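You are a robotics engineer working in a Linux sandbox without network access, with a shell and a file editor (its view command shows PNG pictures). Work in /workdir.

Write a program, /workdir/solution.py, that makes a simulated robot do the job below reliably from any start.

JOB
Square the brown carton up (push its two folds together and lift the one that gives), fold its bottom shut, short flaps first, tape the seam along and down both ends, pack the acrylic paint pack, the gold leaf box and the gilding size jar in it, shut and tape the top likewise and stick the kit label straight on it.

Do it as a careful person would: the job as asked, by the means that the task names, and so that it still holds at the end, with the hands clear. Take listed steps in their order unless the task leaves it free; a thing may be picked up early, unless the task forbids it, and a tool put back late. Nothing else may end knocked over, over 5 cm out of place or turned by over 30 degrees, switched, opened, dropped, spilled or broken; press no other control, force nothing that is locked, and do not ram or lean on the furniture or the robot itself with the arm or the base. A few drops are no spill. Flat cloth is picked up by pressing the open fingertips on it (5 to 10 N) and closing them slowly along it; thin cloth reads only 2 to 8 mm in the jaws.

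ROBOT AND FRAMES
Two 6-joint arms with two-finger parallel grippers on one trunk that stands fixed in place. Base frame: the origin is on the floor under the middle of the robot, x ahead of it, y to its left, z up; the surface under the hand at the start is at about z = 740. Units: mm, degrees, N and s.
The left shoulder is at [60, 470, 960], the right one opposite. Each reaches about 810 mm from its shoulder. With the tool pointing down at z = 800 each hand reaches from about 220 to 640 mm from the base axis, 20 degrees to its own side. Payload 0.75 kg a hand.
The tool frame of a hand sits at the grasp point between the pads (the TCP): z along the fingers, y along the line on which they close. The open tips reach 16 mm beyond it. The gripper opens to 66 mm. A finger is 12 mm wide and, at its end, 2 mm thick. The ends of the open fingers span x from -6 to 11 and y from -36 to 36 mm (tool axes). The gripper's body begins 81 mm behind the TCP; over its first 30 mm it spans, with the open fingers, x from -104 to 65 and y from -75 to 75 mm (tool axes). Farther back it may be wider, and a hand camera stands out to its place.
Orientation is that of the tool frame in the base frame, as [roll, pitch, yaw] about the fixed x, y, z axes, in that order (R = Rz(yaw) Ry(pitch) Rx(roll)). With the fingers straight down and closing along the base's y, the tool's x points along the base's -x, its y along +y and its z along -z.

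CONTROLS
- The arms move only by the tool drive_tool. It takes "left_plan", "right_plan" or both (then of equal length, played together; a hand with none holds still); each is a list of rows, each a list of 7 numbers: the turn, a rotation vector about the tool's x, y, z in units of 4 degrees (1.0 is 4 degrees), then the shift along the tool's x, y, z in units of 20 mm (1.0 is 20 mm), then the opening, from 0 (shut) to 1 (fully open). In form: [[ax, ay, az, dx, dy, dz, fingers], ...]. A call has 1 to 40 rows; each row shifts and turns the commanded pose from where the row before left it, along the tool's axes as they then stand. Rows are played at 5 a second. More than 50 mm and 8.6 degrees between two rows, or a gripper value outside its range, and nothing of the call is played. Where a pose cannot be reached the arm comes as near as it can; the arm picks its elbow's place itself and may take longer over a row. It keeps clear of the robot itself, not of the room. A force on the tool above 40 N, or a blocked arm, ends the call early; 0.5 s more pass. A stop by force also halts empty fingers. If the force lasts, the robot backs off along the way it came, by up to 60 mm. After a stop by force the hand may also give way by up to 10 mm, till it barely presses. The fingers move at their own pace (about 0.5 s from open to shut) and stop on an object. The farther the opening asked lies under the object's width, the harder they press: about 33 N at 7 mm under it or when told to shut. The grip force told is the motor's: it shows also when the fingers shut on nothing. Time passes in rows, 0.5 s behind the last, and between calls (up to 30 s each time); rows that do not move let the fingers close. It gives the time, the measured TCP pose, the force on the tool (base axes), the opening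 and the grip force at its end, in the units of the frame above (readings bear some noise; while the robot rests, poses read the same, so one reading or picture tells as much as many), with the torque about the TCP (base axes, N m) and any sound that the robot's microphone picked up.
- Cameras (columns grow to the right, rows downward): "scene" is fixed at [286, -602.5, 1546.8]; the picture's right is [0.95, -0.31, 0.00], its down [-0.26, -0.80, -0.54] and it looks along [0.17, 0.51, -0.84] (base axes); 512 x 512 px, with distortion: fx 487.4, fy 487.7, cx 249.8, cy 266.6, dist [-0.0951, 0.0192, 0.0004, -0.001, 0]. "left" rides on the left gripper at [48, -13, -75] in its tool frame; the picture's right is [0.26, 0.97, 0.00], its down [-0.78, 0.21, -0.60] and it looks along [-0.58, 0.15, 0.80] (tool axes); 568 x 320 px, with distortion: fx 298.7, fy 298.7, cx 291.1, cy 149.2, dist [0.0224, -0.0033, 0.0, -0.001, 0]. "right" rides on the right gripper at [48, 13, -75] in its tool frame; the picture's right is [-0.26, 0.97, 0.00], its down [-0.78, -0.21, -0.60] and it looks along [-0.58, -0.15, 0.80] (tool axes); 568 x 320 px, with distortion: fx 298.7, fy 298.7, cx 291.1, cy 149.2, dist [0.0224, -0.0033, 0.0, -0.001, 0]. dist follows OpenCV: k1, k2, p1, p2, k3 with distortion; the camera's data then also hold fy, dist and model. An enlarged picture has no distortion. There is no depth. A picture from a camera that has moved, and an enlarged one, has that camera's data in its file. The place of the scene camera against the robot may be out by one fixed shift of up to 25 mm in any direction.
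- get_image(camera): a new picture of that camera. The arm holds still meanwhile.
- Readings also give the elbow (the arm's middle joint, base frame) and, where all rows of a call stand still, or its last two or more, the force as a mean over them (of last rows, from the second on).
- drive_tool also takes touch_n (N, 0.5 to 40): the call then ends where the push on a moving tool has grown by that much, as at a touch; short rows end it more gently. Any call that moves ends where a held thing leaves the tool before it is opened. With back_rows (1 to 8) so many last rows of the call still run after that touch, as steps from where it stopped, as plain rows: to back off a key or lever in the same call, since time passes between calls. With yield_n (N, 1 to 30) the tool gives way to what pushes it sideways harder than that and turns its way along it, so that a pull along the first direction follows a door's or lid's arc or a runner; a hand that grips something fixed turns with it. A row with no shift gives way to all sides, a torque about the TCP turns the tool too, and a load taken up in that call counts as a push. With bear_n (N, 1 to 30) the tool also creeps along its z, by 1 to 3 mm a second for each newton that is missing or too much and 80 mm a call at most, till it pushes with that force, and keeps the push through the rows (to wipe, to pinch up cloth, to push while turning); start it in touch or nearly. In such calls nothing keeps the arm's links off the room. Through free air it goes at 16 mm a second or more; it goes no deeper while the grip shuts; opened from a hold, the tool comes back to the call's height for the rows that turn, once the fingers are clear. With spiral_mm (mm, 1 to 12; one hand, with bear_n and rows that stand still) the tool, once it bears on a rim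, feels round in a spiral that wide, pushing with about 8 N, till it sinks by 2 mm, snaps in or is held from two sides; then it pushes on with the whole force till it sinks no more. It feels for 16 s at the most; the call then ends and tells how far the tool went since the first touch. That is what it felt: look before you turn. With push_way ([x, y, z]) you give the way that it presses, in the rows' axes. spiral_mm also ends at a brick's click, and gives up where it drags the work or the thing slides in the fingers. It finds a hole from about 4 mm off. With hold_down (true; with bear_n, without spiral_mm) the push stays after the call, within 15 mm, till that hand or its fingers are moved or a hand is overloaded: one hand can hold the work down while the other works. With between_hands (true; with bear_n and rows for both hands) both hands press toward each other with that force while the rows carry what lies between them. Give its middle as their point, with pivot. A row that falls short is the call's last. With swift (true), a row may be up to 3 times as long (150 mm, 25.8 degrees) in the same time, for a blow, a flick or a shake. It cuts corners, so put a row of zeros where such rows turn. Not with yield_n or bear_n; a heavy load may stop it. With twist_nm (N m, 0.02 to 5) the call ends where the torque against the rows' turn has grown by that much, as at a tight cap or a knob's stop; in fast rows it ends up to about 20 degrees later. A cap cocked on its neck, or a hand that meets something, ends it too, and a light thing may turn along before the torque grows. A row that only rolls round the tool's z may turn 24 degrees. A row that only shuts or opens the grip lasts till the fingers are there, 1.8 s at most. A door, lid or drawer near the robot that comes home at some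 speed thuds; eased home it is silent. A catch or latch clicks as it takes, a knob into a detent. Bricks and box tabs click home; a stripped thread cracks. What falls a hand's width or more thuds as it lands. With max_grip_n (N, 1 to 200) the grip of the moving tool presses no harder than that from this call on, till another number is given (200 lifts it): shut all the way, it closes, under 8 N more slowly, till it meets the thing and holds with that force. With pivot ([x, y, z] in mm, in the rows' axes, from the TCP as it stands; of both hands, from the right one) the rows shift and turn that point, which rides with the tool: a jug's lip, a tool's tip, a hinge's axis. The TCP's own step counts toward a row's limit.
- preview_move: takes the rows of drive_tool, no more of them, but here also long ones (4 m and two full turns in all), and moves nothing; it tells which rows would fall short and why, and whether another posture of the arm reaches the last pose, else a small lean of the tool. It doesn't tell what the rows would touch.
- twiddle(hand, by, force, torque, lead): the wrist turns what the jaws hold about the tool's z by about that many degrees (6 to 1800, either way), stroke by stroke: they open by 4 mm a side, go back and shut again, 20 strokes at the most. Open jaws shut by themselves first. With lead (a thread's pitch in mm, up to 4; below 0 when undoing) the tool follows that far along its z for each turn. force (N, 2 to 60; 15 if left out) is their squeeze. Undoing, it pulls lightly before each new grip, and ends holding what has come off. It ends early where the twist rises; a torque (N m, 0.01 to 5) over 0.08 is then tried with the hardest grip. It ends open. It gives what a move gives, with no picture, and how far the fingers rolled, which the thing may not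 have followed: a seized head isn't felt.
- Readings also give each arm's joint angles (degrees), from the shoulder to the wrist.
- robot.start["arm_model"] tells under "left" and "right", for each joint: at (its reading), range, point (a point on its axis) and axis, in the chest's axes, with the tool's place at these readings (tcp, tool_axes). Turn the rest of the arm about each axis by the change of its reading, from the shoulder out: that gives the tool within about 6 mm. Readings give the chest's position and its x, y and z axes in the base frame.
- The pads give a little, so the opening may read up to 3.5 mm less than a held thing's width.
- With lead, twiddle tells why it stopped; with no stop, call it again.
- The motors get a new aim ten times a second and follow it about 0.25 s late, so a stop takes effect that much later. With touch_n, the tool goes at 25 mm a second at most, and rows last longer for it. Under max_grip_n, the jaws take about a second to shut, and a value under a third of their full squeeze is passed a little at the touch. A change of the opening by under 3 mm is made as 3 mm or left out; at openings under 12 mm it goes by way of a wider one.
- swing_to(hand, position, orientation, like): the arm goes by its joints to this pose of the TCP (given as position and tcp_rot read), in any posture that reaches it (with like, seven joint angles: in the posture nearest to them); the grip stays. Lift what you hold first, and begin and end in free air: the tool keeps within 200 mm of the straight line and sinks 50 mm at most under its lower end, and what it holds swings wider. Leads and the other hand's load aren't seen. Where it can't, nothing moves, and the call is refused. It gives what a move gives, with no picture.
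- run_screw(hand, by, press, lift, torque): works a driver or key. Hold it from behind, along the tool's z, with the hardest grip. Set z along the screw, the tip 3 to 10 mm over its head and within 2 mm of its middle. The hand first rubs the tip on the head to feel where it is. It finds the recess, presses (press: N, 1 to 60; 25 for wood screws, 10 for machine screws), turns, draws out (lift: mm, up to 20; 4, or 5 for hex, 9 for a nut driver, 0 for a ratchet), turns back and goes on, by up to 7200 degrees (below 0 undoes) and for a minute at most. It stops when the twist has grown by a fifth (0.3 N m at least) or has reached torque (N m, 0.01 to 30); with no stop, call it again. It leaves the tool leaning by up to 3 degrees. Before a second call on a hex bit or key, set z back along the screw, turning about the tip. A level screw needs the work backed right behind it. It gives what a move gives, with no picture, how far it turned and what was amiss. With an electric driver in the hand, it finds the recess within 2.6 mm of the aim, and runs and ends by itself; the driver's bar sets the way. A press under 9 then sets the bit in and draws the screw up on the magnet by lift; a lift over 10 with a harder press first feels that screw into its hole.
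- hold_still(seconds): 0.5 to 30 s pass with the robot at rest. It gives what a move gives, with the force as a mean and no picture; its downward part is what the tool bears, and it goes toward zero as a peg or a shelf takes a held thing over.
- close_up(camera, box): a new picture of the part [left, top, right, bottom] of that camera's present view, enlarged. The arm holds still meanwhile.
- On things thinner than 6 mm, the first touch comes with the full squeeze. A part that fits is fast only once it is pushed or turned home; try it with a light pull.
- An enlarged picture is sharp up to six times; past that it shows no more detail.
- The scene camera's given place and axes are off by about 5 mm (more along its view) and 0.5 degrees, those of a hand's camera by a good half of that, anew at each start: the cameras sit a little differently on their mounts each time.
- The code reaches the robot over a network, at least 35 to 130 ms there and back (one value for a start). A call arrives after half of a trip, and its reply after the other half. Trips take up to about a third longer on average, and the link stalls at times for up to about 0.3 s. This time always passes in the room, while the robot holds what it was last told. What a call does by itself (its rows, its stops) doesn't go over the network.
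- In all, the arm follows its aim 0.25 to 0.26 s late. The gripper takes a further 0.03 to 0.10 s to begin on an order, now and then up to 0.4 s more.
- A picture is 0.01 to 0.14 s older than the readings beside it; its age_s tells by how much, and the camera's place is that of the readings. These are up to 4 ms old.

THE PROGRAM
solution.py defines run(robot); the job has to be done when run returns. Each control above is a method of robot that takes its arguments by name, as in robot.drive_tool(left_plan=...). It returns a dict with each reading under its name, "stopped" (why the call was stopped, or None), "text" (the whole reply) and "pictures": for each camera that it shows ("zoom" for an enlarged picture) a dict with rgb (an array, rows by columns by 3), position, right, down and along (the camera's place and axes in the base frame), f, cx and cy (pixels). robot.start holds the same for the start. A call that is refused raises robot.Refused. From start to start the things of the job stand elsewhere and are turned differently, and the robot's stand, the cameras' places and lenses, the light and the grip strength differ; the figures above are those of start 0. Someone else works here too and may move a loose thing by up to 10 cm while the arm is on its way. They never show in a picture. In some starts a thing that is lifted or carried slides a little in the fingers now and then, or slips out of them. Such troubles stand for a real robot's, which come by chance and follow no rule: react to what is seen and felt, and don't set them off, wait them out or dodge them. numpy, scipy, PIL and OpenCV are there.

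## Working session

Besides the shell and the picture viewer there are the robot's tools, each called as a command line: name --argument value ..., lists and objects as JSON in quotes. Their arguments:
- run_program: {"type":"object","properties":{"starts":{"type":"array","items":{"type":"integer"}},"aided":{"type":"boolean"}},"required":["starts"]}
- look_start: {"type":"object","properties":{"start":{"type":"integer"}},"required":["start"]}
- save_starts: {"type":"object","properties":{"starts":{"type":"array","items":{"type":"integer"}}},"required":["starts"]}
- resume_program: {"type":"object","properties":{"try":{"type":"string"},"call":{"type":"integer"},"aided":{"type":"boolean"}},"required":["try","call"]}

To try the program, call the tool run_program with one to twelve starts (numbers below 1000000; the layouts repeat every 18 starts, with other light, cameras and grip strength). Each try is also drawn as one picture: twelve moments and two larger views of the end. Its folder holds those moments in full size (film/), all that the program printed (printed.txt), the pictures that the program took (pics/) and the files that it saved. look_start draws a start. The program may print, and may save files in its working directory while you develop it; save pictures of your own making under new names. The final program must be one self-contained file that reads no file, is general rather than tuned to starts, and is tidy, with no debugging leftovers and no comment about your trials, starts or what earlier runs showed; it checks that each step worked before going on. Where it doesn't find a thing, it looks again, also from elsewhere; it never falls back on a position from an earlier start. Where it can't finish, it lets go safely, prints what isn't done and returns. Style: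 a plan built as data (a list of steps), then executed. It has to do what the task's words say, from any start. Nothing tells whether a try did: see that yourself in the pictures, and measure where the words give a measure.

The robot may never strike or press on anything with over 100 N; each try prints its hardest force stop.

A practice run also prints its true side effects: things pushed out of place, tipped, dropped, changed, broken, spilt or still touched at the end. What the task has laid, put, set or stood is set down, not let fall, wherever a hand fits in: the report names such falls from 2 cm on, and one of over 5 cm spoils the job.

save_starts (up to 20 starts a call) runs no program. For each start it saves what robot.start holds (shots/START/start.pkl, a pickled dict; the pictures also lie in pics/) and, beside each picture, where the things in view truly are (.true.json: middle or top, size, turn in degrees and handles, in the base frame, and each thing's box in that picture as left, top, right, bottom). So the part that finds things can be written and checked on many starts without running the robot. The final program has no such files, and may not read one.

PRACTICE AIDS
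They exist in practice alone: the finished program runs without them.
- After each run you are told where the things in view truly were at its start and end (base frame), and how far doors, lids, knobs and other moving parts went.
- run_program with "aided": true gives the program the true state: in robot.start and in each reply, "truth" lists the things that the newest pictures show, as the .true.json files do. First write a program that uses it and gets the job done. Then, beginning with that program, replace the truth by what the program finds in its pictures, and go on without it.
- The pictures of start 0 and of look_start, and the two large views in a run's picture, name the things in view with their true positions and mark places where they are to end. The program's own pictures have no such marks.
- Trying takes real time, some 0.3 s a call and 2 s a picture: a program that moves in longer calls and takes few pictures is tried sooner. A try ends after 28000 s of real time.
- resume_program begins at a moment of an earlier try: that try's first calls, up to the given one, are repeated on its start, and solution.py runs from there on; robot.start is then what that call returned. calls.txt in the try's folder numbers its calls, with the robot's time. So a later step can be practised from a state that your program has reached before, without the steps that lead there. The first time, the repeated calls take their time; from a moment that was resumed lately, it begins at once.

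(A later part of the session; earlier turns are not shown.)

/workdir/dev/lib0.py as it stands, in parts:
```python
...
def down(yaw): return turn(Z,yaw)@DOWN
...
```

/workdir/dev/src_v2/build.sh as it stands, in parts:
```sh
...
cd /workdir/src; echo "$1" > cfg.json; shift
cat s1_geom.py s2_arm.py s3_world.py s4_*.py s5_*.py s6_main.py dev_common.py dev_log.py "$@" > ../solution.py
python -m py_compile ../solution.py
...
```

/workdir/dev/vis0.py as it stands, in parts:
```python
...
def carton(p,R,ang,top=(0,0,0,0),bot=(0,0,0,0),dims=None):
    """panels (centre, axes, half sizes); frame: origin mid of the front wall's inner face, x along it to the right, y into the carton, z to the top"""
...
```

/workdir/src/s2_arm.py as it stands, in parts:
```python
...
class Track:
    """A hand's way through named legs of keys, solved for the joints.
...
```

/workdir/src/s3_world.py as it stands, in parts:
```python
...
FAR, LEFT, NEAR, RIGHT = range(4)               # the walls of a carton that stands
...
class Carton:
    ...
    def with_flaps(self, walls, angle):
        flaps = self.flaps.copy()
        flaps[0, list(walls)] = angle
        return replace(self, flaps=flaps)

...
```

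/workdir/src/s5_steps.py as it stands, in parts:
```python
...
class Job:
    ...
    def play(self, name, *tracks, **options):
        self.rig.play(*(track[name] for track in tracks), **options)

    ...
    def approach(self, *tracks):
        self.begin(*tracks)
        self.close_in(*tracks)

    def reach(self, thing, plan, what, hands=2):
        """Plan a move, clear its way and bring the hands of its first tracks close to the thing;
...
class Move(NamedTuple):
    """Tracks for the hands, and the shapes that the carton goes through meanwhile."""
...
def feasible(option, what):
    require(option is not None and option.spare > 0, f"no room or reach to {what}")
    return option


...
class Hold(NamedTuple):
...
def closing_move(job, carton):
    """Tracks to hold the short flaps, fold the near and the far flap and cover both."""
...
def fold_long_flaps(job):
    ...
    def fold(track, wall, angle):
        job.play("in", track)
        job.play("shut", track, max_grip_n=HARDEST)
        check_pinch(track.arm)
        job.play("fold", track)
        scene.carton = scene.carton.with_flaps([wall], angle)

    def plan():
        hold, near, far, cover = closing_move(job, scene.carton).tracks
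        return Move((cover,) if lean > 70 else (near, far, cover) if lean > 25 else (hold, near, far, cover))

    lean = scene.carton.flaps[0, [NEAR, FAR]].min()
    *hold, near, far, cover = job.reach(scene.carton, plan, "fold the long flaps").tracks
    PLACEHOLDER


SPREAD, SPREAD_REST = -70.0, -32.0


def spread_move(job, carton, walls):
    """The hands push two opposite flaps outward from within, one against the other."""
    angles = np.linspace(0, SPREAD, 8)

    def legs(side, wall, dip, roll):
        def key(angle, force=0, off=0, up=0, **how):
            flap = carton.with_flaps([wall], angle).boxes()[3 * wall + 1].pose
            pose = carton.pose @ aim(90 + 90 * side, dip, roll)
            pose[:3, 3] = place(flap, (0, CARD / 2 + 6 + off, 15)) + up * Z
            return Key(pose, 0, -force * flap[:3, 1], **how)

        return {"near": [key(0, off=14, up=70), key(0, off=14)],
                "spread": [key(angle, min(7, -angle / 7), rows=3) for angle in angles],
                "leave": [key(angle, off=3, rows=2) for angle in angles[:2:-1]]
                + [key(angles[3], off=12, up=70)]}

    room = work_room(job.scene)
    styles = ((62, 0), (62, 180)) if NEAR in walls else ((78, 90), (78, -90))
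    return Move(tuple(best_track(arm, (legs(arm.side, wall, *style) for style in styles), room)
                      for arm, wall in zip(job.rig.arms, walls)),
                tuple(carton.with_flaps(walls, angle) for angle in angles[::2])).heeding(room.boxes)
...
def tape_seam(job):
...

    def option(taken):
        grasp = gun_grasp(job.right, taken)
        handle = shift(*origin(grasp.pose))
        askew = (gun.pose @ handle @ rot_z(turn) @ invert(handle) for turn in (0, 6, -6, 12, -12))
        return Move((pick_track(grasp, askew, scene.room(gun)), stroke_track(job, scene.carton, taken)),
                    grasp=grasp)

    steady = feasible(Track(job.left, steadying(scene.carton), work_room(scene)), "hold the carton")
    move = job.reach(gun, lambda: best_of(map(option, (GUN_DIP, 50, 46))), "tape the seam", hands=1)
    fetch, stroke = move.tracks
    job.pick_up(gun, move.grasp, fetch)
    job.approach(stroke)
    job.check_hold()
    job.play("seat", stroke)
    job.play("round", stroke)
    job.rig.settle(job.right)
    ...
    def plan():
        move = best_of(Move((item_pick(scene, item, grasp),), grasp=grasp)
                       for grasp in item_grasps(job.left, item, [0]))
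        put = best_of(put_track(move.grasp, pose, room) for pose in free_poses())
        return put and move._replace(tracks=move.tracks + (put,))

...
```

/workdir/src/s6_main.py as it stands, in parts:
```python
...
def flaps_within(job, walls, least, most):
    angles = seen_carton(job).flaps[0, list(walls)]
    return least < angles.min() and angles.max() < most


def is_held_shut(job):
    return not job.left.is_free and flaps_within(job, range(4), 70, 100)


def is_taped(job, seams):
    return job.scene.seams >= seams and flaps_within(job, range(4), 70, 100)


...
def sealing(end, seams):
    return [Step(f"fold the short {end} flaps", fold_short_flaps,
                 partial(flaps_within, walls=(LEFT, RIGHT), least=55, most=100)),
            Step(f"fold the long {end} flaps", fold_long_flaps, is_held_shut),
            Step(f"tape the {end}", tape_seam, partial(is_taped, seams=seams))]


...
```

```bash
cd /workdir/src; cat s4_2eyes.py; cat dev_common.py dev_log.py dry.py
```

```text
# ---------------------------------------------------------------------------- looking

TABLE_LOW, TABLE_HIGH = vec(220, -720), vec(900, 480)       # where things may lie
LOOKOUTS = (((400, 80), (420, 280), (460, -470), (600, -200)),
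            ((540, 180), (320, 200), (350, -600), (400, -250)),
            ((420, -60), (540, 380), (560, -580), (620, -20)))
LOOKS = np.array([aim(toward, dip, roll) for toward in range(0, 360, 30)
                  for dip in (42, 56, 70, 84) for roll in range(0, 360, 45)])
RESTS = [vec(inward, lean, elbow, 0, 75, 0) for inward in (10, -25, -60, -85)
         for lean, elbow in ((-35, 125), (-15, 95), (-50, 150))]
JOINT_ERROR, HAND_CAMERA_ERROR, SCENE_CAMERA_ERROR = (
    vec(1, 1, 1, 2.5, 2.5, 2.5), vec(2, 2, 3, .3, .3, .3), vec(14, 14, 14, .5, .5, .5))


def extent(thing):
    """The middle of the thing, and how far it reaches from there."""
    corners = np.vstack([box.dots(1e3) for box in thing.boxes()])
    middle = (corners.min(0) + corners.max(0)) / 2
    return middle, np.linalg.norm(corners - middle, axis=1).max()


def offset_between(first, second):
    """How far apart two estimates of a thing are, at the most."""
    corners = np.vstack([box.dots(1e3) for box in first.boxes()])
    return np.linalg.norm(place(second.pose @ invert(first.pose), corners) - corners, axis=1).max()


class Sighting(NamedTuple):
    thing: object
    fit: Fit

    def tell(self, thing):
        """If the sighting is sure, let the thing be as it was seen."""
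        if self.fit.sure:
            vars(thing).update(vars(self.thing))
        return self.fit.sure


def best_sighting(sightings):
    return max(sightings, key=lambda sighting: sighting.fit.score, default=None)


class Eyes:
    """Finds the things with the cameras, moving the arms to see or to let see."""

    def __init__(self, rig, scene):
        self.rig, self.scene = rig, scene
        shots = rig.robot.start["pictures"]
        self.fixed = Camera("scene", None, shots["scene"])
        self.hands = {arm: Camera(arm.name, arm, shots[arm.name]) for arm in rig.arms}
        self.wide = Picture(self.fixed, shots["scene"], self.body())

    def body(self):
        return np.vstack([arm.body() for arm in self.rig.arms])

    def snap(self, camera):
        shot = self.rig.call("get_image", camera=camera.name)["pictures"][camera.name]
        return Picture(camera, shot, self.body())

    def zoom(self, point, radius):
        """The fixed camera's picture of what lies round the point."""
        local = place(invert(self.wide.pose), point)
        limit = len(self.wide.shown)
        half = np.clip(self.wide.lens[0, 0] * radius / local[2], limit / 10, limit / 2)
        spot = self.wide.pixels(local).clip(half, limit - half)
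        reply = self.rig.call("close_up", camera="scene", box=np.r_[spot - half, spot + half].round().tolist())
        return Picture(self.fixed, reply["pictures"]["zoom"], self.body())

    def glance(self, point, radius):
        """Pictures from those cameras that see the point as the arms stand."""
        def sees(arm):
            local = place(invert(arm.pose @ self.hands[arm].mount), point)
            return local[2] < 550 and np.hypot(*local[:2]) < .7 * local[2] + radius

        return [self.zoom(point, radius + 100)] + [
            self.snap(camera) for arm, camera in self.hands.items() if sees(arm)]

    def viewpoints(self, arm, point, distances):
        """Joint angles, clear of everything, with which the hand's camera looks at the point."""
        poses = np.vstack([shift(*point) @ LOOKS @ back(distance) for distance in distances])
        joints = arm.solve(poses @ invert(self.hands[arm].mount))[0]
        joints = joints[((joints > JOINT_LOW + 10) & (joints < JOINT_HIGH - 10)).all(1)
                        & (joints[:, 2] > 30) & (np.abs(joints[:, 3]) < 100) & (joints[:, 4] > 20)]
        return self.clear(arm, joints)

    def clear(self, arm, joints):
        balls = arm.balls(joints, 1.0)
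        return joints[(self.scene.room().gaps(balls, strict=True) > 35)
                      & (ball_gaps(balls, self.rig.other(arm).body()) > 50)]

    def take_place(self, arm, choices, point, radius):
        """Go to the nearest of the joint angles that leave the fixed camera its view."""
        eye = origin(self.wide.pose)
        rays = point + radius * np.vstack([NOWHERE, np.eye(3), -np.eye(3)[:2]]) - eye
        balls = arm.balls(choices, 1.0)
        aside = np.linalg.norm(np.cross(balls[..., None, :3] - eye, unit(rays)), axis=-1)
        blocked = (aside < balls[..., 3:] + 10).any(1).mean(1)
        costs = sweep(choices - arm.joints) + 1200 * blocked
        for joints in choices[np.argsort(costs)[:4]]:
            with suppress(NoWay):
                return self.rig.travel(arm, joints, self.scene.room(), 1.0)
        raise NoWay(f"the {arm.name} arm cannot get to a place to look from")

    def rest(self, arm, point, radius=150):
        self.take_place(arm, self.clear(arm, np.array(RESTS)), point, radius)

    def face(self, arm, point, radius):
        """A picture of what lies round the point from that hand; none if it cannot get there."""
        choices = self.viewpoints(arm, point, np.maximum(vec(1.7, 2.2, 2.7) * radius, 250))
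        if not len(choices):
            self.rest(arm, point, radius)
            return []
        self.take_place(arm, choices, point, radius)
        return [self.snap(self.hands[arm])]

    def inspect(self, arm, point, outward):
        """Close pictures of the point from several places, all as nearly `outward` of it as can be."""
        choices = self.viewpoints(arm, point, (220, 270, 330))
        eyes = origin(arm.hand(choices) @ self.hands[arm].mount)
        ranked = choices[np.argsort(-unit(eyes - point) @ outward)]
        for group in np.array_split(ranked[:30], 3):
            with suppress(NoWay):
                self.take_place(arm, group, point, 0)
                yield self.snap(self.hands[arm])

    def watchers(self, y):
        """The free arms that can look at that part of the table."""
        return [arm for arm in self.rig.arms if arm.is_free and arm.side * y > -300]

    def views(self, point, radius):
        pictures = [picture for arm in self.watchers(point[1]) for picture in self.face(arm, point, radius)]
        return pictures + [self.zoom(point, radius + 100)]

    def surroundings(self, thing):
        return [self.scene.table] + ROBOT_BOXES + self.scene.boxes(thing)

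    def refine(self, thing, pictures):
        result = fit(pictures, lambda values: thing.varied(values).boxes(), thing.spread,
                     (16, 9, 5, 3), self.surroundings(thing))
        return Sighting(thing.varied(result.values), result)

    def locate(self, thing, pictures, low=TABLE_LOW, high=TABLE_HIGH):
        """Matches for the thing between two corners on the table."""
        others = self.scene.boxes(thing)
        motions = search(pictures, thing.boxes(), self.surroundings(thing), low, high,
                         thing.turns, thing.grain)
        sightings = [self.refine(thing.at(motion @ thing.pose), pictures) for motion in motions]
        return [sighting for sighting in sightings
                if gaps(as_balls(origin(sighting.thing.boxes()[0].pose)[None]), others) > 14]

    def sight(self, thing, pictures):
        """The best match for the thing; if it is poor as believed, also near by or in other shapes."""
        best = self.refine(thing, pictures)
        if best.fit.share < .8:
            spot = origin(thing.boxes()[0].pose)[:2]
            best = best_sighting([best] + self.locate(thing, pictures, spot - 140, spot + 140))
        while best.fit.share < .88:
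            shapes, best = best.thing.rivals(), self.refine(best.thing, pictures)
            rival = best_sighting(self.refine(shape, pictures) for shape in shapes)
            if rival is None or rival.fit.score < best.fit.score + 20:
                break
            best = rival
        return best

    def find(self, thing):
        """Bring what is believed about the thing up to date."""
        middle, radius = extent(thing)
        for look in (self.glance, self.views):
            if self.sight(thing, look(middle, radius)).tell(thing):
                return
        self.discover([thing])

    def confirm(self, thing, tolerance):
        """Whether the thing is where it is believed to be, by what shows as the arms stand."""
        sighting = self.refine(thing, self.glance(*extent(thing)))
        near = offset_between(thing, sighting.thing) < tolerance + sighting.fit.doubt
        sighting.tell(thing)
        return sighting.fit.shown < 12 or (near and sighting.fit.share > SURE)

    def discover(self, things, pictures=()):
        """Search the whole table for the things, from ever more places."""
        missing, pictures = list(things), list(pictures)
        for spots in LOOKOUTS:
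            for x, y in spots:
                arm = self.rig.left if y > -100 else self.rig.right
                if arm.is_free:
                    pictures += self.face(arm, vec(x, y, TABLE), 160)
            pictures.append(self.snap(self.fixed))
            for thing in list(missing):
                best = best_sighting(sighting for posture in thing.postures()
                                     for sighting in self.locate(posture, pictures))
                if best and self.sight(best.thing, pictures).tell(thing):
                    missing = [other for other in missing if other is not thing]
            if not missing:
                return pictures
        raise Trouble("cannot find the " + " and the ".join(thing.name for thing in missing))

    def measure_table(self, pictures):
        xs, ys = np.arange(150, 900, 5.0), np.arange(-900, 650, 5.0)
        grid = np.stack(np.meshgrid(xs, ys, [TABLE], indexing="ij"), -1)[:, :, 0]
        shows = np.any([picture.shares("table", grid) > .6 for picture in pictures], 0)
        self.scene.near_edge = xs[shows.sum(1) > 40].min()
        self.scene.left_edge = ys[shows.sum(0) > 20].max()

    def calibration_views(self, arm, point, count=10):
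        """Pictures of what lies at the point from postures that differ much."""
        self.rest(self.rig.other(arm), point)
        choices, chosen = self.viewpoints(arm, point, (300, 350, 400, 470)), [arm.joints]
        for _ in range(min(count, len(choices))):
            apart = np.linalg.norm((choices[:, None] - chosen) * vec(2, 2, 1.5, 1, 1, .6), axis=-1)
            chosen.append(choices[apart.min(1).argmax()])
        chosen, pictures = chosen[1:], []
        while chosen:
            joints = chosen.pop(np.argmin(sweep(np.array(chosen) - arm.joints)))
            with suppress(NoWay):
                self.rig.travel(arm, joints, self.scene.room(), 1.0)
                pictures.append(self.snap(self.hands[arm]))
        return pictures

    def calibrate(self, carton, pictures):
        """Find the errors of joints and cameras with which all pictures show one flat carton."""
        def sketch(values):
            rows = values[12:].reshape(5, 6).copy()
            self.fixed.error = rows[0]
            for i, (arm, camera) in enumerate(self.hands.items()):
                arm.offsets, camera.error = rows[1 + i], rows[3 + i]
            return carton.varied(values[:12]).boxes()

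        spread = np.r_[2 * carton.spread, SCENE_CAMERA_ERROR, JOINT_ERROR, JOINT_ERROR,
                       HAND_CAMERA_ERROR, HAND_CAMERA_ERROR]
        result = fit(pictures, sketch, spread, (55, 40, 25, 14, 8, 5, 3, 3), self.surroundings(carton))
        sketch(result.values)
        for arm in self.rig.arms:
            arm.start_afresh()
        return Sighting(carton.varied(result.values[:12]), result)

    def spot_flat_carton(self):
        """Roughly where the flat carton lies; the cameras need not agree yet."""
        guess = Carton.lying(shift(z=TABLE), FLAT)
        for x, y in ((430, -130), (450, -280), (450, 20)):
            pictures = self.views(vec(x, y, TABLE), 190)
            best = best_sighting(s for picture in pictures for s in self.locate(guess, [picture]))
            if best and best.fit.sure:
                return best.thing
        raise Trouble("cannot find the flat carton")

    def survey(self):
        """Calibrate arms and cameras on the flat carton, then find everything else."""
        scene, arms = self.scene, self.rig.arms
        for arm in arms:
            self.rig.swing(arm, arm.joints)
        carton = self.spot_flat_carton()
        middle = origin(carton.pose)
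        pictures = [picture for arm in arms for picture in self.calibration_views(arm, middle)]
        self.rest(self.rig.right, middle)
        pictures.append(self.zoom(middle, 230))
        sighting = self.calibrate(carton, pictures)
        require(sighting.fit.share > .8, "the pictures of the flat carton do not agree")
        scene.carton = sighting.thing
        paint, box, jar = scene.items
        things = [scene.feeder, scene.gun, scene.leaflet, paint, jar, box]
        self.measure_table(pictures + self.discover(things, pictures[::3]))
        scene.unseen = []


# ============================================================ development overlay
import json, glob, pickle, sys, types, time, os
np.set_printoptions(precision=1, suppress=True, linewidth=220)
EDGE = [210,300,215,230,278,275,275,272,245,280,278,215,280,235,272,262,282,245]
LEFT_EDGE = [440,500,470,365,450,490,500,500,480,420,500,370,380,430,370,400,500,480]
LEAF = [685,775,605,680,730,725,728,690,695,755,735,655,728,690,728,712,675,690]
HUB = [(478,-527,22),(554,-472,38),(495,-405,27),(466,-470,-12),(522,-499,11),(569,-372,23),(519,-466,17),(546,-341,3),(487,-438,13),(535,-567,-8),(532,-430,29),(461,-646,-1),(519,-550,12),(455,-503,10),(566,-594,2),(504,-558,13),(523,-476,7),(491,-488,-5)]
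CAL = {8:{'right':vec(-0.45,-0.49,0.79,0.71,-0.83,-1.02),'left':vec(-0.82,-0.12,0.14,2.3,0.44,1.24)},13:{'right':vec(-0.52,-0.89,1.04,0.73,-0.91,-0.36),'left':vec(0.55,0.19,-0.46,-3.3,2.12,1.6)}}
WALLS = ('front','right','back','left')
def kabsch(P,Q):
    a,b=P.mean(0),Q.mean(0); U,_,Vt=np.linalg.svd((Q-b).T@(P-a)); T=np.eye(4); T[:3,:3]=U@np.diag([1,1,np.linalg.det(U@Vt)])@Vt; T[:3,3]=b-T[:3,:3]@a
    return T
def true_carton(things, old=None):
    T={t['name']:t for t in things}; g=lambda n:T.get('brown carton'+n)
    an=[t['now'] if w!='back' else 180-t['now'] for w in WALLS[1:] if (t:=g(f' {w} wall'))]
    fl=np.array([[(g(f' {w} {e} flap') or {}).get('now',np.nan) for w in WALLS] for e in('bottom','top')],float)
    if old is not None: fl=np.where(np.isnan(fl),old.flaps,fl)
    c=Carton(np.eye(4),an[0] if an else (old.shear if old else FLAT),np.nan_to_num(fl)); pan=c.boxes(); P,Q=[],[]
    for i,w in enumerate(WALLS):
        for j,n in enumerate((f' {w} wall' if i else '',f' {w} bottom flap',f' {w} top flap')):
            if g(n): P.append(origin(pan[3*i+j].pose)); Q.append(g(n)['centre'])
    if len(P)<3 or np.linalg.svd(np.array(P)-np.mean(P,0))[1][1]<10: return None
    c.pose=kabsch(np.array(P),np.array(Q,float)); return c
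def tidy(c):
    if abs(c.pose[2,2])>.7:
        c=c.upright(); return replace(c,pose=shift(*origin(c.pose))@rot_z(heading(c.pose)))
    if c.pose[2,1]>0:
        b=c.base; return replace(Carton.lying(shift(*origin(b)[:2],TABLE)@rot_z(heading(b)),c.shear),flaps=c.flaps)
    return c
def foot(t): return shift(*t['centre'][:2],t['foot_top_z'][0])@rot_z(t['yaw'])
def layout_things(n):
    T={}
    for f in glob.glob(f'/workdir/shots/{n}/pics/*.true.json'):
        for t in json.load(open(f))['things']: T[t['name']]=t
    return T
def fill_scene(scene,n):
    T=layout_things(n); t=T.get('brown carton') or dict(centre=[505,-75],yaw=-128)
    scene.carton=Carton.lying(shift(*t['centre'][:2],TABLE)@rot_z(t['yaw']+90),FLAT)
    if 'brown carton' not in T and true_carton(T.values()): scene.carton=tidy(true_carton(T.values()))
    for it in scene.items: it.pose=foot(T[it.name])
    t=T['kit label']; scene.feeder.pose=shift(*t['centre'][:2],TABLE)@rot_z(t['yaw']+90)@shift(26)
    x,y,a=HUB[n]; scene.gun.pose=shift(x,y,TABLE+GUN_HEIGHT)@rot_z(a)@shift(*-ROLL)
    scene.near_edge,scene.left_edge=EDGE[n],LEFT_EDGE[n]; scene.unseen=[]
    scene.leaflet.pose=shift(LEAF[n],-175,TABLE)
def layout_of(start):
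    T={t['name']:t for t in start['truth']}; score=[]
    for n in range(18):
        L=layout_things(n); score.append(np.mean([np.linalg.norm(vec(*L[k]['centre'])-T[k]['centre']) for k in T if k in L and 'centre' in T[k]]))
    return int(np.argmin(score))
def show(c):
    if abs(c.pose[2,2])>.7:
        c=c.upright(); return f"up {origin(c.pose)} az {heading(c.pose):.1f} tilt {np.degrees(np.arccos(min(1,c.pose[2,2]))):.0f} sh {c.shear:.0f} fl {c.flaps[0].round()} {c.flaps[1].round()}"
    return f"ly {origin(c.pose)} x {c.pose[:3,0]*100} z {c.pose[:3,2]*100} sh {c.shear:.0f} fl {np.abs(c.flaps).max(1).round()}"

def draw(p,boxes,others,scale=1.):
    im=cv2.undistort(p.shot['rgb'],p.lens,vec(*p.shot.get('dist',[0]*5)))[...,::-1].copy(); im[p.shown<.5,0]=np.minimum(im[p.shown<.5,0],200)+40
    im=cv2.resize(im,None,fx=scale,fy=scale,interpolation=cv2.INTER_CUBIC)
    o=outline_of(boxes,origin(p.pose),4,others); pts=place(invert(p.pose),o.on(boxes)); n=o.normals@p.pose[:3,:3]
    for c in set(o.colours):
        k=o.colours==c; off,found,vis=p.find_edges(c,pts[k],n[k],4)
        for uv,a,f,v in zip(p.pixels(pts[k]),off,found,vis):
            if v: cv2.circle(im,tuple((((uv+.5)*scale-.5)*16).round().astype(int).tolist()),24,(0,255,0) if f and abs(a)<3 else (0,255,255) if f else (0,0,255),-1,cv2.LINE_AA,4)
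    return im
def strip(ims,h=320): return np.hstack([cv2.resize(i,(int(i.shape[1]*h/i.shape[0]),h),interpolation=cv2.INTER_AREA) for i in ims])


# ---- logging and checkpoints
CFG = json.load(open('/workdir/src/cfg.json'))
T0=time.time(); LOGF = open('log.txt','w'); NCALL=[0]; LAST={}; TRUTH={}
def log(*a): LOGF.write(' '.join(map(str,a))+'\n'); LOGF.flush()
_call=Rig.call
def call(self,control,**k):
    if NCALL[0]==CFG.get('calls'): NCALL[0]+=1; raise Enough()
    NCALL[0]+=1; r=_call(self,control,**k); LAST.update(r)
    for t in r.get('truth') or []:
        if r.get('pictures'): TRUTH[t['name']]=FRESH[t['name']]=t
    for l in r['text'].split('\n'):
        if l.startswith('heard'): log('     ',l)
    if r.get('stopped'): log('      STOP',r['stopped'])
    return r
Rig.call=call
def status(a):
    e=invert(a.target)@a.pose
    return f"{a.name[0]} {origin(a.pose).round().astype(int)} e{origin(a.pose)-origin(a.target)} r{np.linalg.norm(turn_of(e)):.1f} F{np.round(LAST.get(a.name+'_force',[0])).astype(int)} w{a.width:.1f}"+(f' q{a.joints.round().astype(int)} dq{(a.joints-a.row[:6]).round().astype(int)}' if CFG.get('q') else '')
_play=Rig.play
def play(self,*legs,**o):
    if legs[0].name in CFG.get('split',[]) and len(legs[0].stretches)>CFG.get('chunk',1):
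        k=CFG.get('chunk',1)
        for i in range(0,len(legs[0].stretches),k):
            play(self,*(l._replace(stretches=l.stretches[i:i+k]) for l in legs),**o)
        return
    try: _play(self,*legs,**o)
    finally:
        if legs[0].name not in CFG.get('mute',['near','leave','in','shut','open','above','up']): log(f"  {NCALL[0]:4d} {legs[0].name:8s}",' | '.join(status(l.arm) for l in legs))
    if legs[0].name in CFG.get('snap',[]) : snap(self,legs[0].name)
Rig.play=play
def snap(rig,tag):
    if 'zoom' in CFG and tag not in('carton','items'): r=rig.call('close_up',camera='scene',box=CFG['zoom']); im=r['pictures']['zoom']
    else: r=rig.call('get_image',camera='scene'); im=r['pictures']['scene']
    cv2.imwrite(f'snap_{NCALL[0]:04d}_{tag}.jpg',im['rgb'][...,::-1])
    if r.get('truth'):
        c=true_carton(r['truth'])
        log('       true',*([[t['centre'],t.get('yaw'),t.get('tilt')] for t in r['truth'] if t['name'] in CFG['watch']] if 'watch' in CFG else [show(c) if c else None]))
        for a in rig.arms:
            for t in r['truth']:
                if a.load.weight and t['name'] in CFG.get('watch',[]) and 'carton' not in t['name']: log('       in hand',place(invert(a.pose),place(GAUGE[0],t['centre'])))
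    for h in CFG.get('hands',[]): cv2.imwrite(f'snap_{NCALL[0]:04d}_{tag}_{h}.jpg',rig.call('get_image',camera=h)['pictures'][h]['rgb'][...,::-1])
    return r
_swing=Rig.swing
def swing(self,arm,j): log('      swing',arm.name,arm.joints,j); _swing(self,arm,j)
Rig.swing=swing
def enc(v):
    if isinstance(v,(Carton,Thing)): return ('@',type(v).__name__,{k:enc(x) for k,x in v.__dict__.items()})
    if isinstance(v,Box): return ('@','Box',v._asdict())
    if isinstance(v,list): return [enc(x) for x in v]
    return v
def dec(v):
    if isinstance(v,tuple) and v and isinstance(v[0],str) and v[0]=='@': return globals()[v[1]](**{k:dec(x) for k,x in v[2].items()})
    if isinstance(v,list): return [dec(x) for x in v]
    return v
def cameras(E): return [E.fixed,*E.hands.values()]
def state(job):
    arms={a.name:{k:(v.__dict__ if k=='load' else v) for k,v in a.__dict__.items()} for a in job.rig.arms}
    return dict(n=NCALL[0],arms=arms,scene={k:enc(v) for k,v in job.scene.__dict__.items()},cams=[(c.error,c.mount,c.table_tone) for c in cameras(job.eyes)],truth=TRUTH,gauge=GAUGE[0])
def save_state(job,name): pickle.dump(state(job),open(name,'wb'))
def load_state(job,name):
    S=pickle.load(open(name,'rb')); NCALL[0]=S['n']; TRUTH.update(S['truth']); GAUGE[0]=S['gauge']
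    for a in job.rig.arms:
        for k,v in S['arms'][a.name].items(): setattr(a,k,Load(**v) if k=='load' else v)
    for k,v in S['scene'].items(): setattr(job.scene,k,dec(v))
    for c,v in zip(cameras(job.eyes),S['cams']): c.error,c.mount,c.table_tone=v
GAUGE=[np.eye(4)]; FRESH={}
def versus(thing):
    if thing.pose is None: return 'none'
    if isinstance(thing,Carton):
        t=true_carton(FRESH.values())
        if t is None: return show(thing)
        t=t.at(GAUGE[0]@t.pose); return show(thing)+'\n             true '+show(t)
    n={'tape gun':'red tape gun','label feeder':'kit label'}.get(thing.name,thing.name); c=origin(thing.boxes()[0].pose if n=='kit label' else thing.pose); s=f'{thing.name} {c[:2]} {heading(thing.pose):.0f}'
    t=FRESH.get(n)
    if t and n!='leaflet': s+=f" err {(c-place(GAUGE[0],t['centre']))[:2]} {wrap(heading(thing.pose)-t['yaw']-90*(n=='kit label')-heading(GAUGE[0]),180) if thing.turns else 0:.1f}"
    return s
FITS=[]; SHOTS=[]
_P=Picture.__init__
def _pinit(s,camera,shot,body):
    _P(s,camera,shot,body); s.shot=shot; s.n=NCALL[0]
    if CFG.get('rec'): pickle.dump(dict(cam=camera.name,shot=shot,body=body,read=s.read),open(f'p{NCALL[0]:04d}.pkl','wb'))
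Picture.__init__=_pinit
_refine=Eyes.refine
def refine(s,thing,pictures,*a,**k): r=_refine(s,thing,pictures,*a,**k); FITS.append((r,pictures,s.surroundings(thing))); return r
Eyes.refine=refine
def spy(name):
    old=getattr(Eyes,name)
    def new(s,thing,*a,**k):
        FITS.clear(); FRESH.clear(); n=NCALL[0]; r='raised'
        try: r=old(s,thing,*a,**k); return r
        finally:
            if FITS:
                last=[f for f in FITS if f[1] is FITS[-1][1]]; b=max(last,key=lambda f:f[0].fit.score); f=b[0].fit
                log(f'    {n:4d} {name} {r} [{f.matched}/{f.shown} d{f.doubt:.1f} n{len(FITS)} p{len(b[1])}]',versus(thing))
                cv2.imwrite(f'look_{n:04d}_{name}.jpg',strip([draw(p,b[0].thing.boxes(),b[2]) for p in b[1][-4:]]))
    setattr(Eyes,name,new)
spy('find'); spy('confirm')
_survey=Eyes.survey
def survey(s):
    _survey(s); FRESH.update(TRUTH); t=true_carton(TRUTH.values())
    if t: GAUGE[0]=s.scene.carton.pose@invert(tidy(t).pose)
    log('    edges',s.scene.near_edge,s.scene.left_edge,'gauge',place(GAUGE[0],(400,-100,740))-(400,-100,740),f'{heading(GAUGE[0]):.1f}','offs',*(a.offsets for a in s.rig.arms))
    for th in s.scene.things(): log('      ',versus(th).split('\n')[0])
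Eyes.survey=survey
_cal=Eyes.calibrate
def calibrate(s,*a): r=_cal(s,*a); log('    calibrated',r.fit.matched,r.fit.shown,len(a[1])); return r
Eyes.calibrate=calibrate
class Enough(Exception): pass
def run(robot):
    import traceback,builtins
    first=CFG.get('first',0)
    if CFG.get('from'): robot.start['pictures']=pickle.load(open(f"/workdir/runs/{CFG['from']}/start.pkl",'rb'))['pictures']
    pickle.dump(dict(robot.start),open('start.pkl','wb'))
    job=Job(robot); count=[0]
    if CFG.get('from'): load_state(job,f"/workdir/runs/{CFG['from']}/ck{first:02d}.pkl")
    def say(*a):
        log('!!',*a); builtins.print(*a)
        if 'Setback' in a[0]:
            snap(job.rig,'setback'); count[0]+=1
            if count[0]>CFG.get('setbacks',99): raise Enough()
    globals()['print']=say
    def wrapped(i,step):
        def do(job): log(f'== {i} {step.name} (call {NCALL[0]}, t {LAST.get("time",0):.0f}, real {time.time()-T0:.0f})'); step.do(job)
        def check(job):
            r=step.check(job)
            if r and not os.path.exists(f'ck{i+1:02d}.pkl'): save_state(job,f'ck{i+1:02d}.pkl')
            return r
        return step._replace(do=do,check=check)
    try:
        plan=[wrapped(i,s) for i,s in enumerate(PLAN)][first:CFG.get('upto',99)]
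        for step in work_through(job,plan): print('Not done:',step.name)
        if 'experiment' in globals(): experiment(job)
        log('end',NCALL[0],f'real {time.time()-T0:.0f}'); save_state(job,'ck99.pkl')
    except Enough: log('enough')
    except Exception:
        log(traceback.format_exc(limit=-4)); snap(job.rig,'fail')
"""planning dry run: python dry.py layouts [-v]"""
import sys
for f in('s1_geom','s2_arm','s3_world','s4_1pic','s4_2eyes','s5_steps','s6_main','dev_common'): exec(compile(open(f'/workdir/src/{f}.py').read(),f,'exec'))
V='-v' in sys.argv
class Fake:
    class Refused(Exception): pass
    def __init__(s,n): s.start=pickle.load(open(f'/workdir/shots/{n}/start.pkl','rb'))
ROWS=[0]; NEAR_ARMS=[99,'']; STEP=['']
def drive(self,rows,**o):
    n=len(next(iter(rows.values()))); ROWS[0]+=n+3
    B=[a.balls(rows[a][:,:6],rows[a][:,6]) if a in rows else a.body()[None] for a in self.arms]
    g=ball_gaps(*B).min()
    if g<NEAR_ARMS[0]: NEAR_ARMS[:]=g,STEP[0]
    for a,r in rows.items():
        if np.abs(r[0,:6]-a.row[:6]).max()>36: print('   !! jump',STEP[0],a.name,a.row[:6],r[0,:6])
        a.row=r[-1].copy(); a.read=a.row[:6].copy(); a.width=max(a.row[6]*JAWS,0)
        if a.row[6]==0: a.width=3
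Grasp.holds=True; Rig.drive=drive; Rig.wait=lambda s,t:None
for k in('find','confirm'): setattr(Eyes,k,lambda s,*a,**k:True)
_T=Track.__init__
def _init(s,arm,legs,room,*a,**k): s.room=room; _T(s,arm,legs,room,*a,**k)
Track.__init__=_init
def why(t):
    if t.rows is None: return t.arm.name[0]+':reach'
    Q=t.rows[:,:6]; js=joint_spare(Q)
    leg=lambda i:next(n for n,sp in t.spans.items() if i<sp[-1].stop)
    if js<=t.spare+.01:
        m=np.minimum(Q-JOINT_LOW-3,JOINT_HIGH-Q-3); m[:,2]=Q[:,2]-22; m[1:]=np.minimum(m[1:],35-np.abs(np.diff(Q,axis=0))); i,j=np.unravel_index(m.argmin(),m.shape)
        return f'{t.arm.name[0]}:q{j+1}={Q[i,j]:.0f}@{leg(i)}'
    B=t.balls(); i=t.room.gaps(B).argmin(); b=B[i,FIRST_FOREARM_BALL:]; D=np.array([x.distance(b[:,:3])-b[:,3] for x in t.room.boxes]); k,j=np.unravel_index(D.argmin(),D.shape)
    if D.min()-3>t.spare+.01: return f'{t.arm.name[0]}:table@{leg(i)}'
    return f'{t.arm.name[0]}:box{origin(t.room.boxes[k].pose).round().astype(int)}ball{j}@{leg(i)}'
_f=feasible; LOG=[]
def feasible(o,what):
    if o is not None and (V or o.spare<8): LOG.append(f'{what}: {o.spare:.0f}'+''.join(' '+why(t) for t in getattr(o,'tracks',[o]) if t.spare<8)+(f' lim {o.limit:.0f}' if getattr(o,'limit',99)<8 else ''))
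    return _f(o,what)
def make(n):
    job=Job(Fake(n)); Eyes.survey=lambda s:fill_scene(s.scene,n); return job
def dry(n,upto=99):
    job=make(n); t0=time.time(); ROWS[0]=0; NEAR_ARMS[:]=99,''; LOG.clear(); places=[]
    for st in PLAN[:upto]:
        STEP[0]=st.name; t=time.time()
        try: st.do(job); require(st.check(job),'check')
        except Trouble as e: print(n,'FAIL',st.name,e,LOG); return job
        c=job.scene.carton
        if 'ready' in st.name: places.append((*origin(c.base if c.shear<45 else c.pose)[:2].round().astype(int).tolist(),round(heading(c.pose))))
        if V: print(f'{st.name:30s} {time.time()-t:.1f}s',show(c),LOG); LOG.clear()
    print(n,f'ok {time.time()-t0:.0f}s sim {ROWS[0]/5:.0f}s arms {NEAR_ARMS[0]:.0f} ({NEAR_ARMS[1]})',places,LOG); return job
if __name__=='__main__' and len(sys.argv)>1:
    for n in (range(18) if sys.argv[1]=='all' else map(int,sys.argv[1].split(','))): dry(n)
```

```bash
cd /workdir/src; cat /tmp/ed.py; python - <<'P'
exec(open('/tmp/ed.py').read())
s=open('s5_steps.py').read()
a=s.index('    def plan():\n        hold, near, far, cover = closing_move(job, scene.carton).tracks')
b=s.index('SPREAD, SPREAD_REST')
s=s[:a]+'''    def plan():
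        """Long flaps that lean in already keep the short ones down."""
        tracks = closing_move(job, scene.carton).tracks
        return Move(tracks[1:] if scene.carton.flaps[0, [NEAR, FAR]].max() > 25 else tracks)

    *holds, near, far, cover = job.reach(scene.carton, plan, "fold the long flaps").tracks
    for hold in holds:
        job.play("press", hold)
    fold(near, NEAR, 76)
    scene.carton = scene.carton.with_flaps((LEFT, RIGHT), 88)
    for hold in holds:
        job.play("leave", hold)
    job.approach(far)
    fold(far, FAR, 66)
    job.play("leave", near)
    scene.carton = scene.carton.with_flaps([NEAR], 45)
    job.approach(cover)
    job.play("catch", cover)
    job.play("leave", far)
    job.play("press", cover)
    scene.carton = scene.carton.with_flaps(range(4), 90)


def cover_flaps(job):
    """Set the left hand on flaps that are shut."""
    cover = feasible(closing_move(job, job.scene.carton).tracks[-1], "hold the flaps down")
    job.approach(cover)
    job.play("catch", cover)
    job.play("press", cover)


'''+s[b:]
s=s.replace('''    steady = feasible(Track(job.left, steadying''','''    if job.left.is_free:
        cover_flaps(job)
    steady = feasible(Track(job.left, steadying''')
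open('s5_steps.py','w').write(s)
s=open('s6_main.py').read()
a=s.index('def is_held_shut'); b=s.index('def is_taped')
s=s[:a]+'''def is_shut(job):
    return flaps_within(job, range(4), 70, 100)


'''+s[b:]
s=s.replace('fold_long_flaps, is_held_shut','fold_long_flaps, is_shut').replace('job.scene.seams >= seams and flaps_within(job, range(4), 70, 100)','job.scene.seams >= seams and is_shut(job)')
open('s6_main.py','w').write(s)
s=open('dry.py').read()
s=s.replace("Grasp.holds=True;","tape_shows=lambda *a:True\nGrasp.holds=True;")
open('dry.py','w').write(s)
P
cat s4_1pic.py
```

```text
def sub(f,a,b,n=1):
    s=open('/workdir/src/'+f).read(); assert s.count(a)>=1,(f,a); open('/workdir/src/'+f,'w').write(s.replace(a,b) if n==0 else s.replace(a,b,n))
def between(f,a,b,new):
    s=open('/workdir/src/'+f).read(); i=s.index(a); j=s.index(b,i) if b else len(s); open('/workdir/src/'+f,'w').write(s[:i]+new+s[j:])
# ---------------------------------------------------------------------------- pictures

# Ranges of warmth (red over blue), greenness and lightness: logarithms, less the table's.
COLOURS = {"table": ((-1, .2), (-.11, .11), (-1.1, .35)),
           "card": ((.72, 4), (-.15, .7), (-1.7, 2)),
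           "green": ((-1, .8), (.11, 2), (-3, 2)),
           "glossy": ((-1, 4), (-2, 2), (-5, 4)),
           "pale": ((-1, .72), (-.12, .12), (-.6, 3)),
           "white": ((-1, .56), (-.12, .12), (-.1, 3)),
           "red": ((.4, 4), (-2, -.2), (-3, 2)),
           "orange": ((1.2, 4), (-.2, 2), (-3, 2))}
COLOUR_BLUR = vec(.12, .06, .2)
TONES = np.array([(1, 0, -1), (-.5, 1, -.5), (0, 1, 0)], np.float32)


def tones_of(rgb):
    return np.log(cv2.GaussianBlur(rgb.astype(np.float32), (0, 0), .8) + 6) @ TONES.T


class Camera:
    def __init__(self, name, arm, shot):
        self.name, self.arm = name, arm
        self.error = np.zeros(6)        # shift and turn from where it is said to be
        self.mount = np.eye(4) if arm is None else invert(arm.hand(arm.read)) @ said_pose(shot)
        tones = tones_of(shot["rgb"]).reshape(-1, 3)
        lit = tones[tones[:, 2] > np.percentile(tones[:, 2], 30)]
        self.table_tone = np.median(lit[lit[:, 0] < np.percentile(lit[:, 0], 3) + .15], 0)


def said_pose(shot):
    pose = shift(*shot["position"])
    axes = np.transpose([shot["right"], shot["down"], shot["along"]])
    pose[:3, :3] = Rotation.from_matrix(axes).as_matrix()
    return pose


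class Picture:
    """A picture without distortion, in which the robot's own body counts as hidden."""

    def __init__(self, camera, shot, body):
        self.camera, self.said = camera, said_pose(shot)
        self.read = camera.arm.read.copy() if camera.arm else None
        self.lens = np.array([(shot["f"], 0, shot["cx"]),
                              (0, shot.get("fy", shot["f"]), shot["cy"]), (0, 0, 1)])
        straighten = partial(cv2.undistort, cameraMatrix=self.lens,
                             distCoeffs=vec(*shot.get("dist", [0] * 5)))
        self.tones = tones_of(straighten(shot["rgb"])) - camera.table_tone
        self.masks = {}
        shown = np.ones(self.tones.shape[:2], np.uint8)
        for x, y, z, radius in place_balls(invert(self.pose), body):
            if z > radius + 15:
                size = shot["f"] * (radius + 4 + z / 60) * math.hypot(x, y, z) / z ** 2
                cv2.circle(shown, self.pixels(vec(x, y, z)).round().astype(int), int(size), 0, -1)
        coloured = sum(map(self.mask, ("table", "card", "green", "red", "white"))) > .5
        shown |= coloured & (self.tones[..., 2] > -.8)
        shown = cv2.morphologyEx(shown, cv2.MORPH_CLOSE, np.ones((5, 5), np.uint8))
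        shown &= straighten(np.full_like(shown, 255)) // 255
        self.shown = cv2.erode(shown, np.ones((5, 5), np.uint8), borderValue=0).astype(np.float32)

    @property
    def pose(self):
        arm = self.camera.arm
        said = arm.hand(self.read + arm.offsets) @ self.camera.mount if arm else self.said
        return said @ nudge(self.camera.error)

    def pixels(self, points):
        """Where points, given in the camera's frame, show."""
        return (points / np.maximum(points[..., 2:], 1)) @ self.lens[:2].T

    def mask(self, colour):
        """For each pixel, from 0 to 1, how surely it has that colour."""
        if colour not in self.masks:
            low, high = np.transpose(COLOURS[colour])
            within = np.minimum(self.tones - low, high - self.tones) / COLOUR_BLUR
            sure = np.clip(.5 + within.min(-1), 0, 1).astype(np.float32)
            self.masks[colour] = sure if colour == "table" else sure * (1 - self.mask("table"))
        return self.masks[colour]

    def sample(self, layer, points):
        """Values of a layer at rows of points, given in the camera's frame."""
        return cv2.remap(layer, self.pixels(points).astype(np.float32), None, cv2.INTER_LINEAR)

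    def values(self, layer, points):
        """A layer's value at each of the points; NaN where it is hidden."""
        rows = place(invert(self.pose), points.reshape(-1, 3)).reshape(len(points), -1, 3)
        shown = (self.sample(self.shown, rows) > .9) & (rows[..., 2] > 20)
        return np.where(shown, self.sample(layer, rows), np.nan).reshape(points.shape[:-1])

    def shares(self, colour, points):
        return self.values(self.mask(colour), points)

    def warmth(self, points):
        return self.values(self.tones[..., 0].copy(), points)

    def find_edges(self, colour, points, normals, reach):
        """Along each normal: how far away the colour ends, if it ends there, and if that shows."""
        def line(offsets):
            return points[:, None] + offsets[..., None] * normals[:, None]

        steps, window = np.linspace(-reach, reach, 41), np.linspace(-4, 4, 17)
        pixel = points[:, 2:] / self.lens[0, 0]
        shown = self.sample(self.shown, line(steps))
        sure = self.sample(self.mask(colour), line(steps))
        offsets = steps[np.cumsum((sure - .5) * shown, 1).argmax(1)]
        for _ in range(2):
            near = line(offsets[:, None] + pixel * window)
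            tones = self.sample(self.tones, near) * (1, 1.5, .3)
            outer = tones[:, -3:].mean(1)
            step = tones[:, :3].mean(1) - outer
            mix = np.einsum("nij,nj->ni", tones - outer[:, None], step / (step ** 2).sum(1)[:, None].clip(1e-3))
            offsets = offsets + (mix.clip(0, 1).mean(1) - .5) * 8.5 * pixel[:, 0]
        sure = self.sample(self.mask(colour), near)
        found = (sure[:, :4].mean(1) - sure[:, -4:].mean(1) > .4) & (self.sample(self.shown, near).min(1) > .9)
        return offsets, found, shown[:, 20] > .9


# ---------------------------------------------------------------------------- outlines

SURE = .62      # share of an outline that must match
ENDLESS_TABLE = box_between((-5e3, -5e3, TABLE - 20), (5e3, 5e3, TABLE), "table")


def stretched(box):
    """The matrix that stretches the unit box to this one."""
    return box.pose * np.r_[box.half, 1]


@cache
def unit_prism(is_round):
    """Face normals, and first and last points of the edges, of the unit box or cylinder."""
    sides = 24 if is_round else 4
    angles = np.arange(sides) * 360 / sides
    ring = np.c_[cos(angles), sin(angles), np.zeros(sides)]
    corners = place(rot_z(180 / sides), ring) / cos(180 / sides)
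    following = np.roll(corners, 1, 0)
    return (np.vstack([ring, Z, -Z]), np.vstack([corners + Z, corners - Z, corners - Z]),
            np.vstack([following + Z, following - Z, corners + Z]))


def first_hits(boxes, eye, points):
    """For the rays from the eye through the points: the box met first (or -1), and how far on."""
    depths = []
    for box in boxes:
        faces, inward = unit_prism(box.is_round)[0], invert(stretched(box))
        start = place(inward, eye)
        rates = (place(inward, points) - start) @ faces.T + 1e-12
        crossings = (1 - faces @ start) / rates
        enter = np.where(rates < 0, crossings, -np.inf).max(1)
        leave = np.where(rates > 0, crossings, np.inf).min(1)
        depths.append(np.where((enter < leave) & (enter > 0), enter, np.inf))
    return np.where(np.isfinite(np.min(depths, 0)), np.argmin(depths, 0), -1), np.min(depths, 0)


class Outline(NamedTuple):
    """Spots at which a colour ends, each fixed on one of the boxes."""
    owners: np.ndarray
    spots: np.ndarray
    normals: np.ndarray
    colours: np.ndarray

    def on(self, boxes):
        frames = np.array([stretched(box) for box in boxes])[self.owners]
        return np.einsum("nij,nj->ni", frames[:, :3, :3], self.spots) + origin(frames)

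    def only(self, keep):
        return Outline(*(column[keep] for column in self))


def outline_of(boxes, eye, width, others, spacing=8):
    """The outline as seen from the eye, where the colour and its surround are `width` wide.

    Only the table among the other boxes counts as a surround, and no other colour may lie behind.
    """
    columns = []
    for index, box in enumerate(boxes):
        _, firsts, lasts = unit_prism(box.is_round)
        runs = (lasts - firsts) * box.half
        counts = np.round(np.linalg.norm(runs, axis=1) / spacing + .4 * box.is_round).astype(int)
        edges = np.repeat(np.arange(len(runs)), counts)
        shares = (np.arange(len(edges)) - (np.cumsum(counts) - counts)[edges] + .5) / counts[edges]
        spots = firsts[edges] + shares[:, None] * (lasts - firsts)[edges]
        points = place(stretched(box), spots)
        normals = unit(np.cross(runs[edges] @ box.pose[:3, :3].T, points - eye))
        normals *= np.sign(((points - origin(box.pose)) * normals).sum(1))[:, None]
        columns.append((np.full(len(edges), index), spots, normals, np.full(len(edges), box.colour)))
    outline = Outline(*map(np.concatenate, zip(*columns)))
    outline = outline.only(outline.colours != "")
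    colours = np.array([box.colour for box in boxes + others] + [""])
    for offset in (.3, -.5, width / 2, width, -width / 2):
        hits, depths = first_hits(boxes + others, eye, outline.on(boxes) + offset * outline.normals)
        own, same = (hits >= 0) & (hits < len(boxes)), colours[hits] == outline.colours
        surround = (colours[hits] == "table") | own & ~same & (depths > .97)
        outline = outline.only(own & same if offset < 0 else surround)
    behind, _ = first_hits(others, eye, outline.on(boxes) - width / 2 * outline.normals)
    return outline.only(np.isin(colours[len(boxes):][behind], ("", "table")))


class Fit(NamedTuple):
    values: np.ndarray
    matched: int        # spots of the outline that were found where they should be
    shown: int          # spots that were in view
    doubt: float        # of the first two values

    @property
    def share(self):
        return (self.matched + 2) / (self.shown + 4)

    @property
    def score(self):
        return 2 * self.matched - self.shown

    @property
    def sure(self):
        return self.share > SURE and self.doubt < 1.3


def fit(pictures, sketch, spread, reaches, others):
    """Values for which the boxes of `sketch(values)` match their outlines in the pictures.

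    `spread` says how far each value may be expected to lie from zero.
    """
    free, values = np.flatnonzero(spread), np.zeros(len(spread))
    for reach in reaches:
        trials = []
        for change in [*np.eye(len(spread))[free] * .1, 0]:
            trials.append((sketch(values + change), [invert(picture.pose) for picture in pictures]))
        boxes = trials[-1][0]
        slopes, offsets, shown = [np.zeros((0, len(free)))], [[]], 0
        for i, picture in enumerate(pictures):
            outline = outline_of(boxes, origin(picture.pose), max(reach, 4), others)
            for colour in set(outline.colours):
                own = outline.only(outline.colours == colour)
                points = np.array([place(views[i], own.on(varied)) for varied, views in trials])
                normals = own.normals @ picture.pose[:3, :3]
                offset, found, visible = picture.find_edges(colour, points[-1], normals, reach)
                slopes.append(((points[:-1] - points[-1]) * normals).sum(-1).T[found] * 10)
                offsets.append(offset[found])
                shown += visible.sum()
        slopes, offsets = np.vstack(slopes), np.concatenate(offsets)
        step, misses = np.zeros(len(free)), offsets
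        for scale in np.geomspace(reach, max(reach / 4, 1), 8):
            weights = 1 / (1 + (misses / scale) ** 2) ** 2 / max(reach, 3) ** 2
            doubts = np.linalg.inv((slopes.T * weights) @ slopes + np.diag(spread[free] ** -2.0))
            step = doubts @ ((slopes.T * weights) @ offsets - values[free] / spread[free] ** 2)
            misses = offsets - slopes @ step
        values[free] += step
    return Fit(values, int((np.abs(misses) < 3).sum()), int(shown),
               math.sqrt(np.linalg.norm(doubts[:2, :2], 2)))


def search(pictures, boxes, others, low, high, turns, grain, count=4):
    """The likeliest motions along the table that bring the boxes onto their outlines.

    The first box's middle is tried between `low` and `high`, turned by up to `turns` either way.
    """
    pivot = origin(boxes[0].pose)
    spots = np.stack(np.meshgrid(*(np.arange(a, b + 1, grain) for a, b in zip(low, high)), pivot[2:]), -1)
    spots = spots.reshape(-1, 3)
    spots = spots[gaps(as_balls(spots[:, None]), [box for box in others if box.colour != "table"]) > 12]
    patches = spots[:, None] + grain * np.array([NOWHERE, X, -X, Y, -Y])
    shares = np.array([picture.shares(boxes[0].colour, patches) for picture in pictures])
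    visible = np.isfinite(shares).any(-1)
    likely = ((shares > .5).sum(-1) > 1).sum(0) > visible.sum(0) * .5
    spots, visible = spots[likely], visible[:, likely]
    if not len(spots):
        return []
    radius = max(np.linalg.norm(box.dots(1e3)[:, :2] - pivot[:2], axis=1).max() for box in boxes)
    angles = np.linspace(-turns, turns, 1 + 2 * math.ceil(math.radians(turns) * radius / grain))
    cells, scores = np.unique(spots // 150, axis=0, return_inverse=True)[1], np.zeros((len(angles), len(spots)))
    for (i, angle), cell in itertools.product(enumerate(angles), set(cells)):
        group = spots[cells == cell]
        turned = [box.moved(shift(*group.mean(0)) @ rot_z(angle) @ shift(*-pivot)) for box in boxes]
        contrasts = [np.zeros((len(group), 0))]
        for picture in itertools.compress(pictures, visible[:, cells == cell].any(1)):
            outline = outline_of(turned, origin(picture.pose), 2 * grain, [ENDLESS_TABLE], 2 * grain)
            for colour in set(outline.colours):
                own = outline.only(outline.colours == colour)
                points = own.on(turned) + (group - group.mean(0))[:, None]
                contrasts.append(picture.shares(colour, points - grain * own.normals)
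                                 - picture.shares(colour, points + grain * own.normals))
        contrasts = np.hstack(contrasts)
        scores[i, cells == cell] = np.nansum(contrasts, 1) / (np.isfinite(contrasts).sum(1) + 15)
    motions = []
    while len(motions) < count and scores.max() > .15:
        i, j = np.unravel_index(scores.argmax(), scores.shape)
        motions.append(shift(*spots[j]) @ rot_z(angles[i]) @ shift(*-pivot))
        scores[np.ix_(np.abs(angles - angles[i]) < 25, np.linalg.norm(spots - spots[j], axis=1) < 3 * grain)] = 0
    return motions
```

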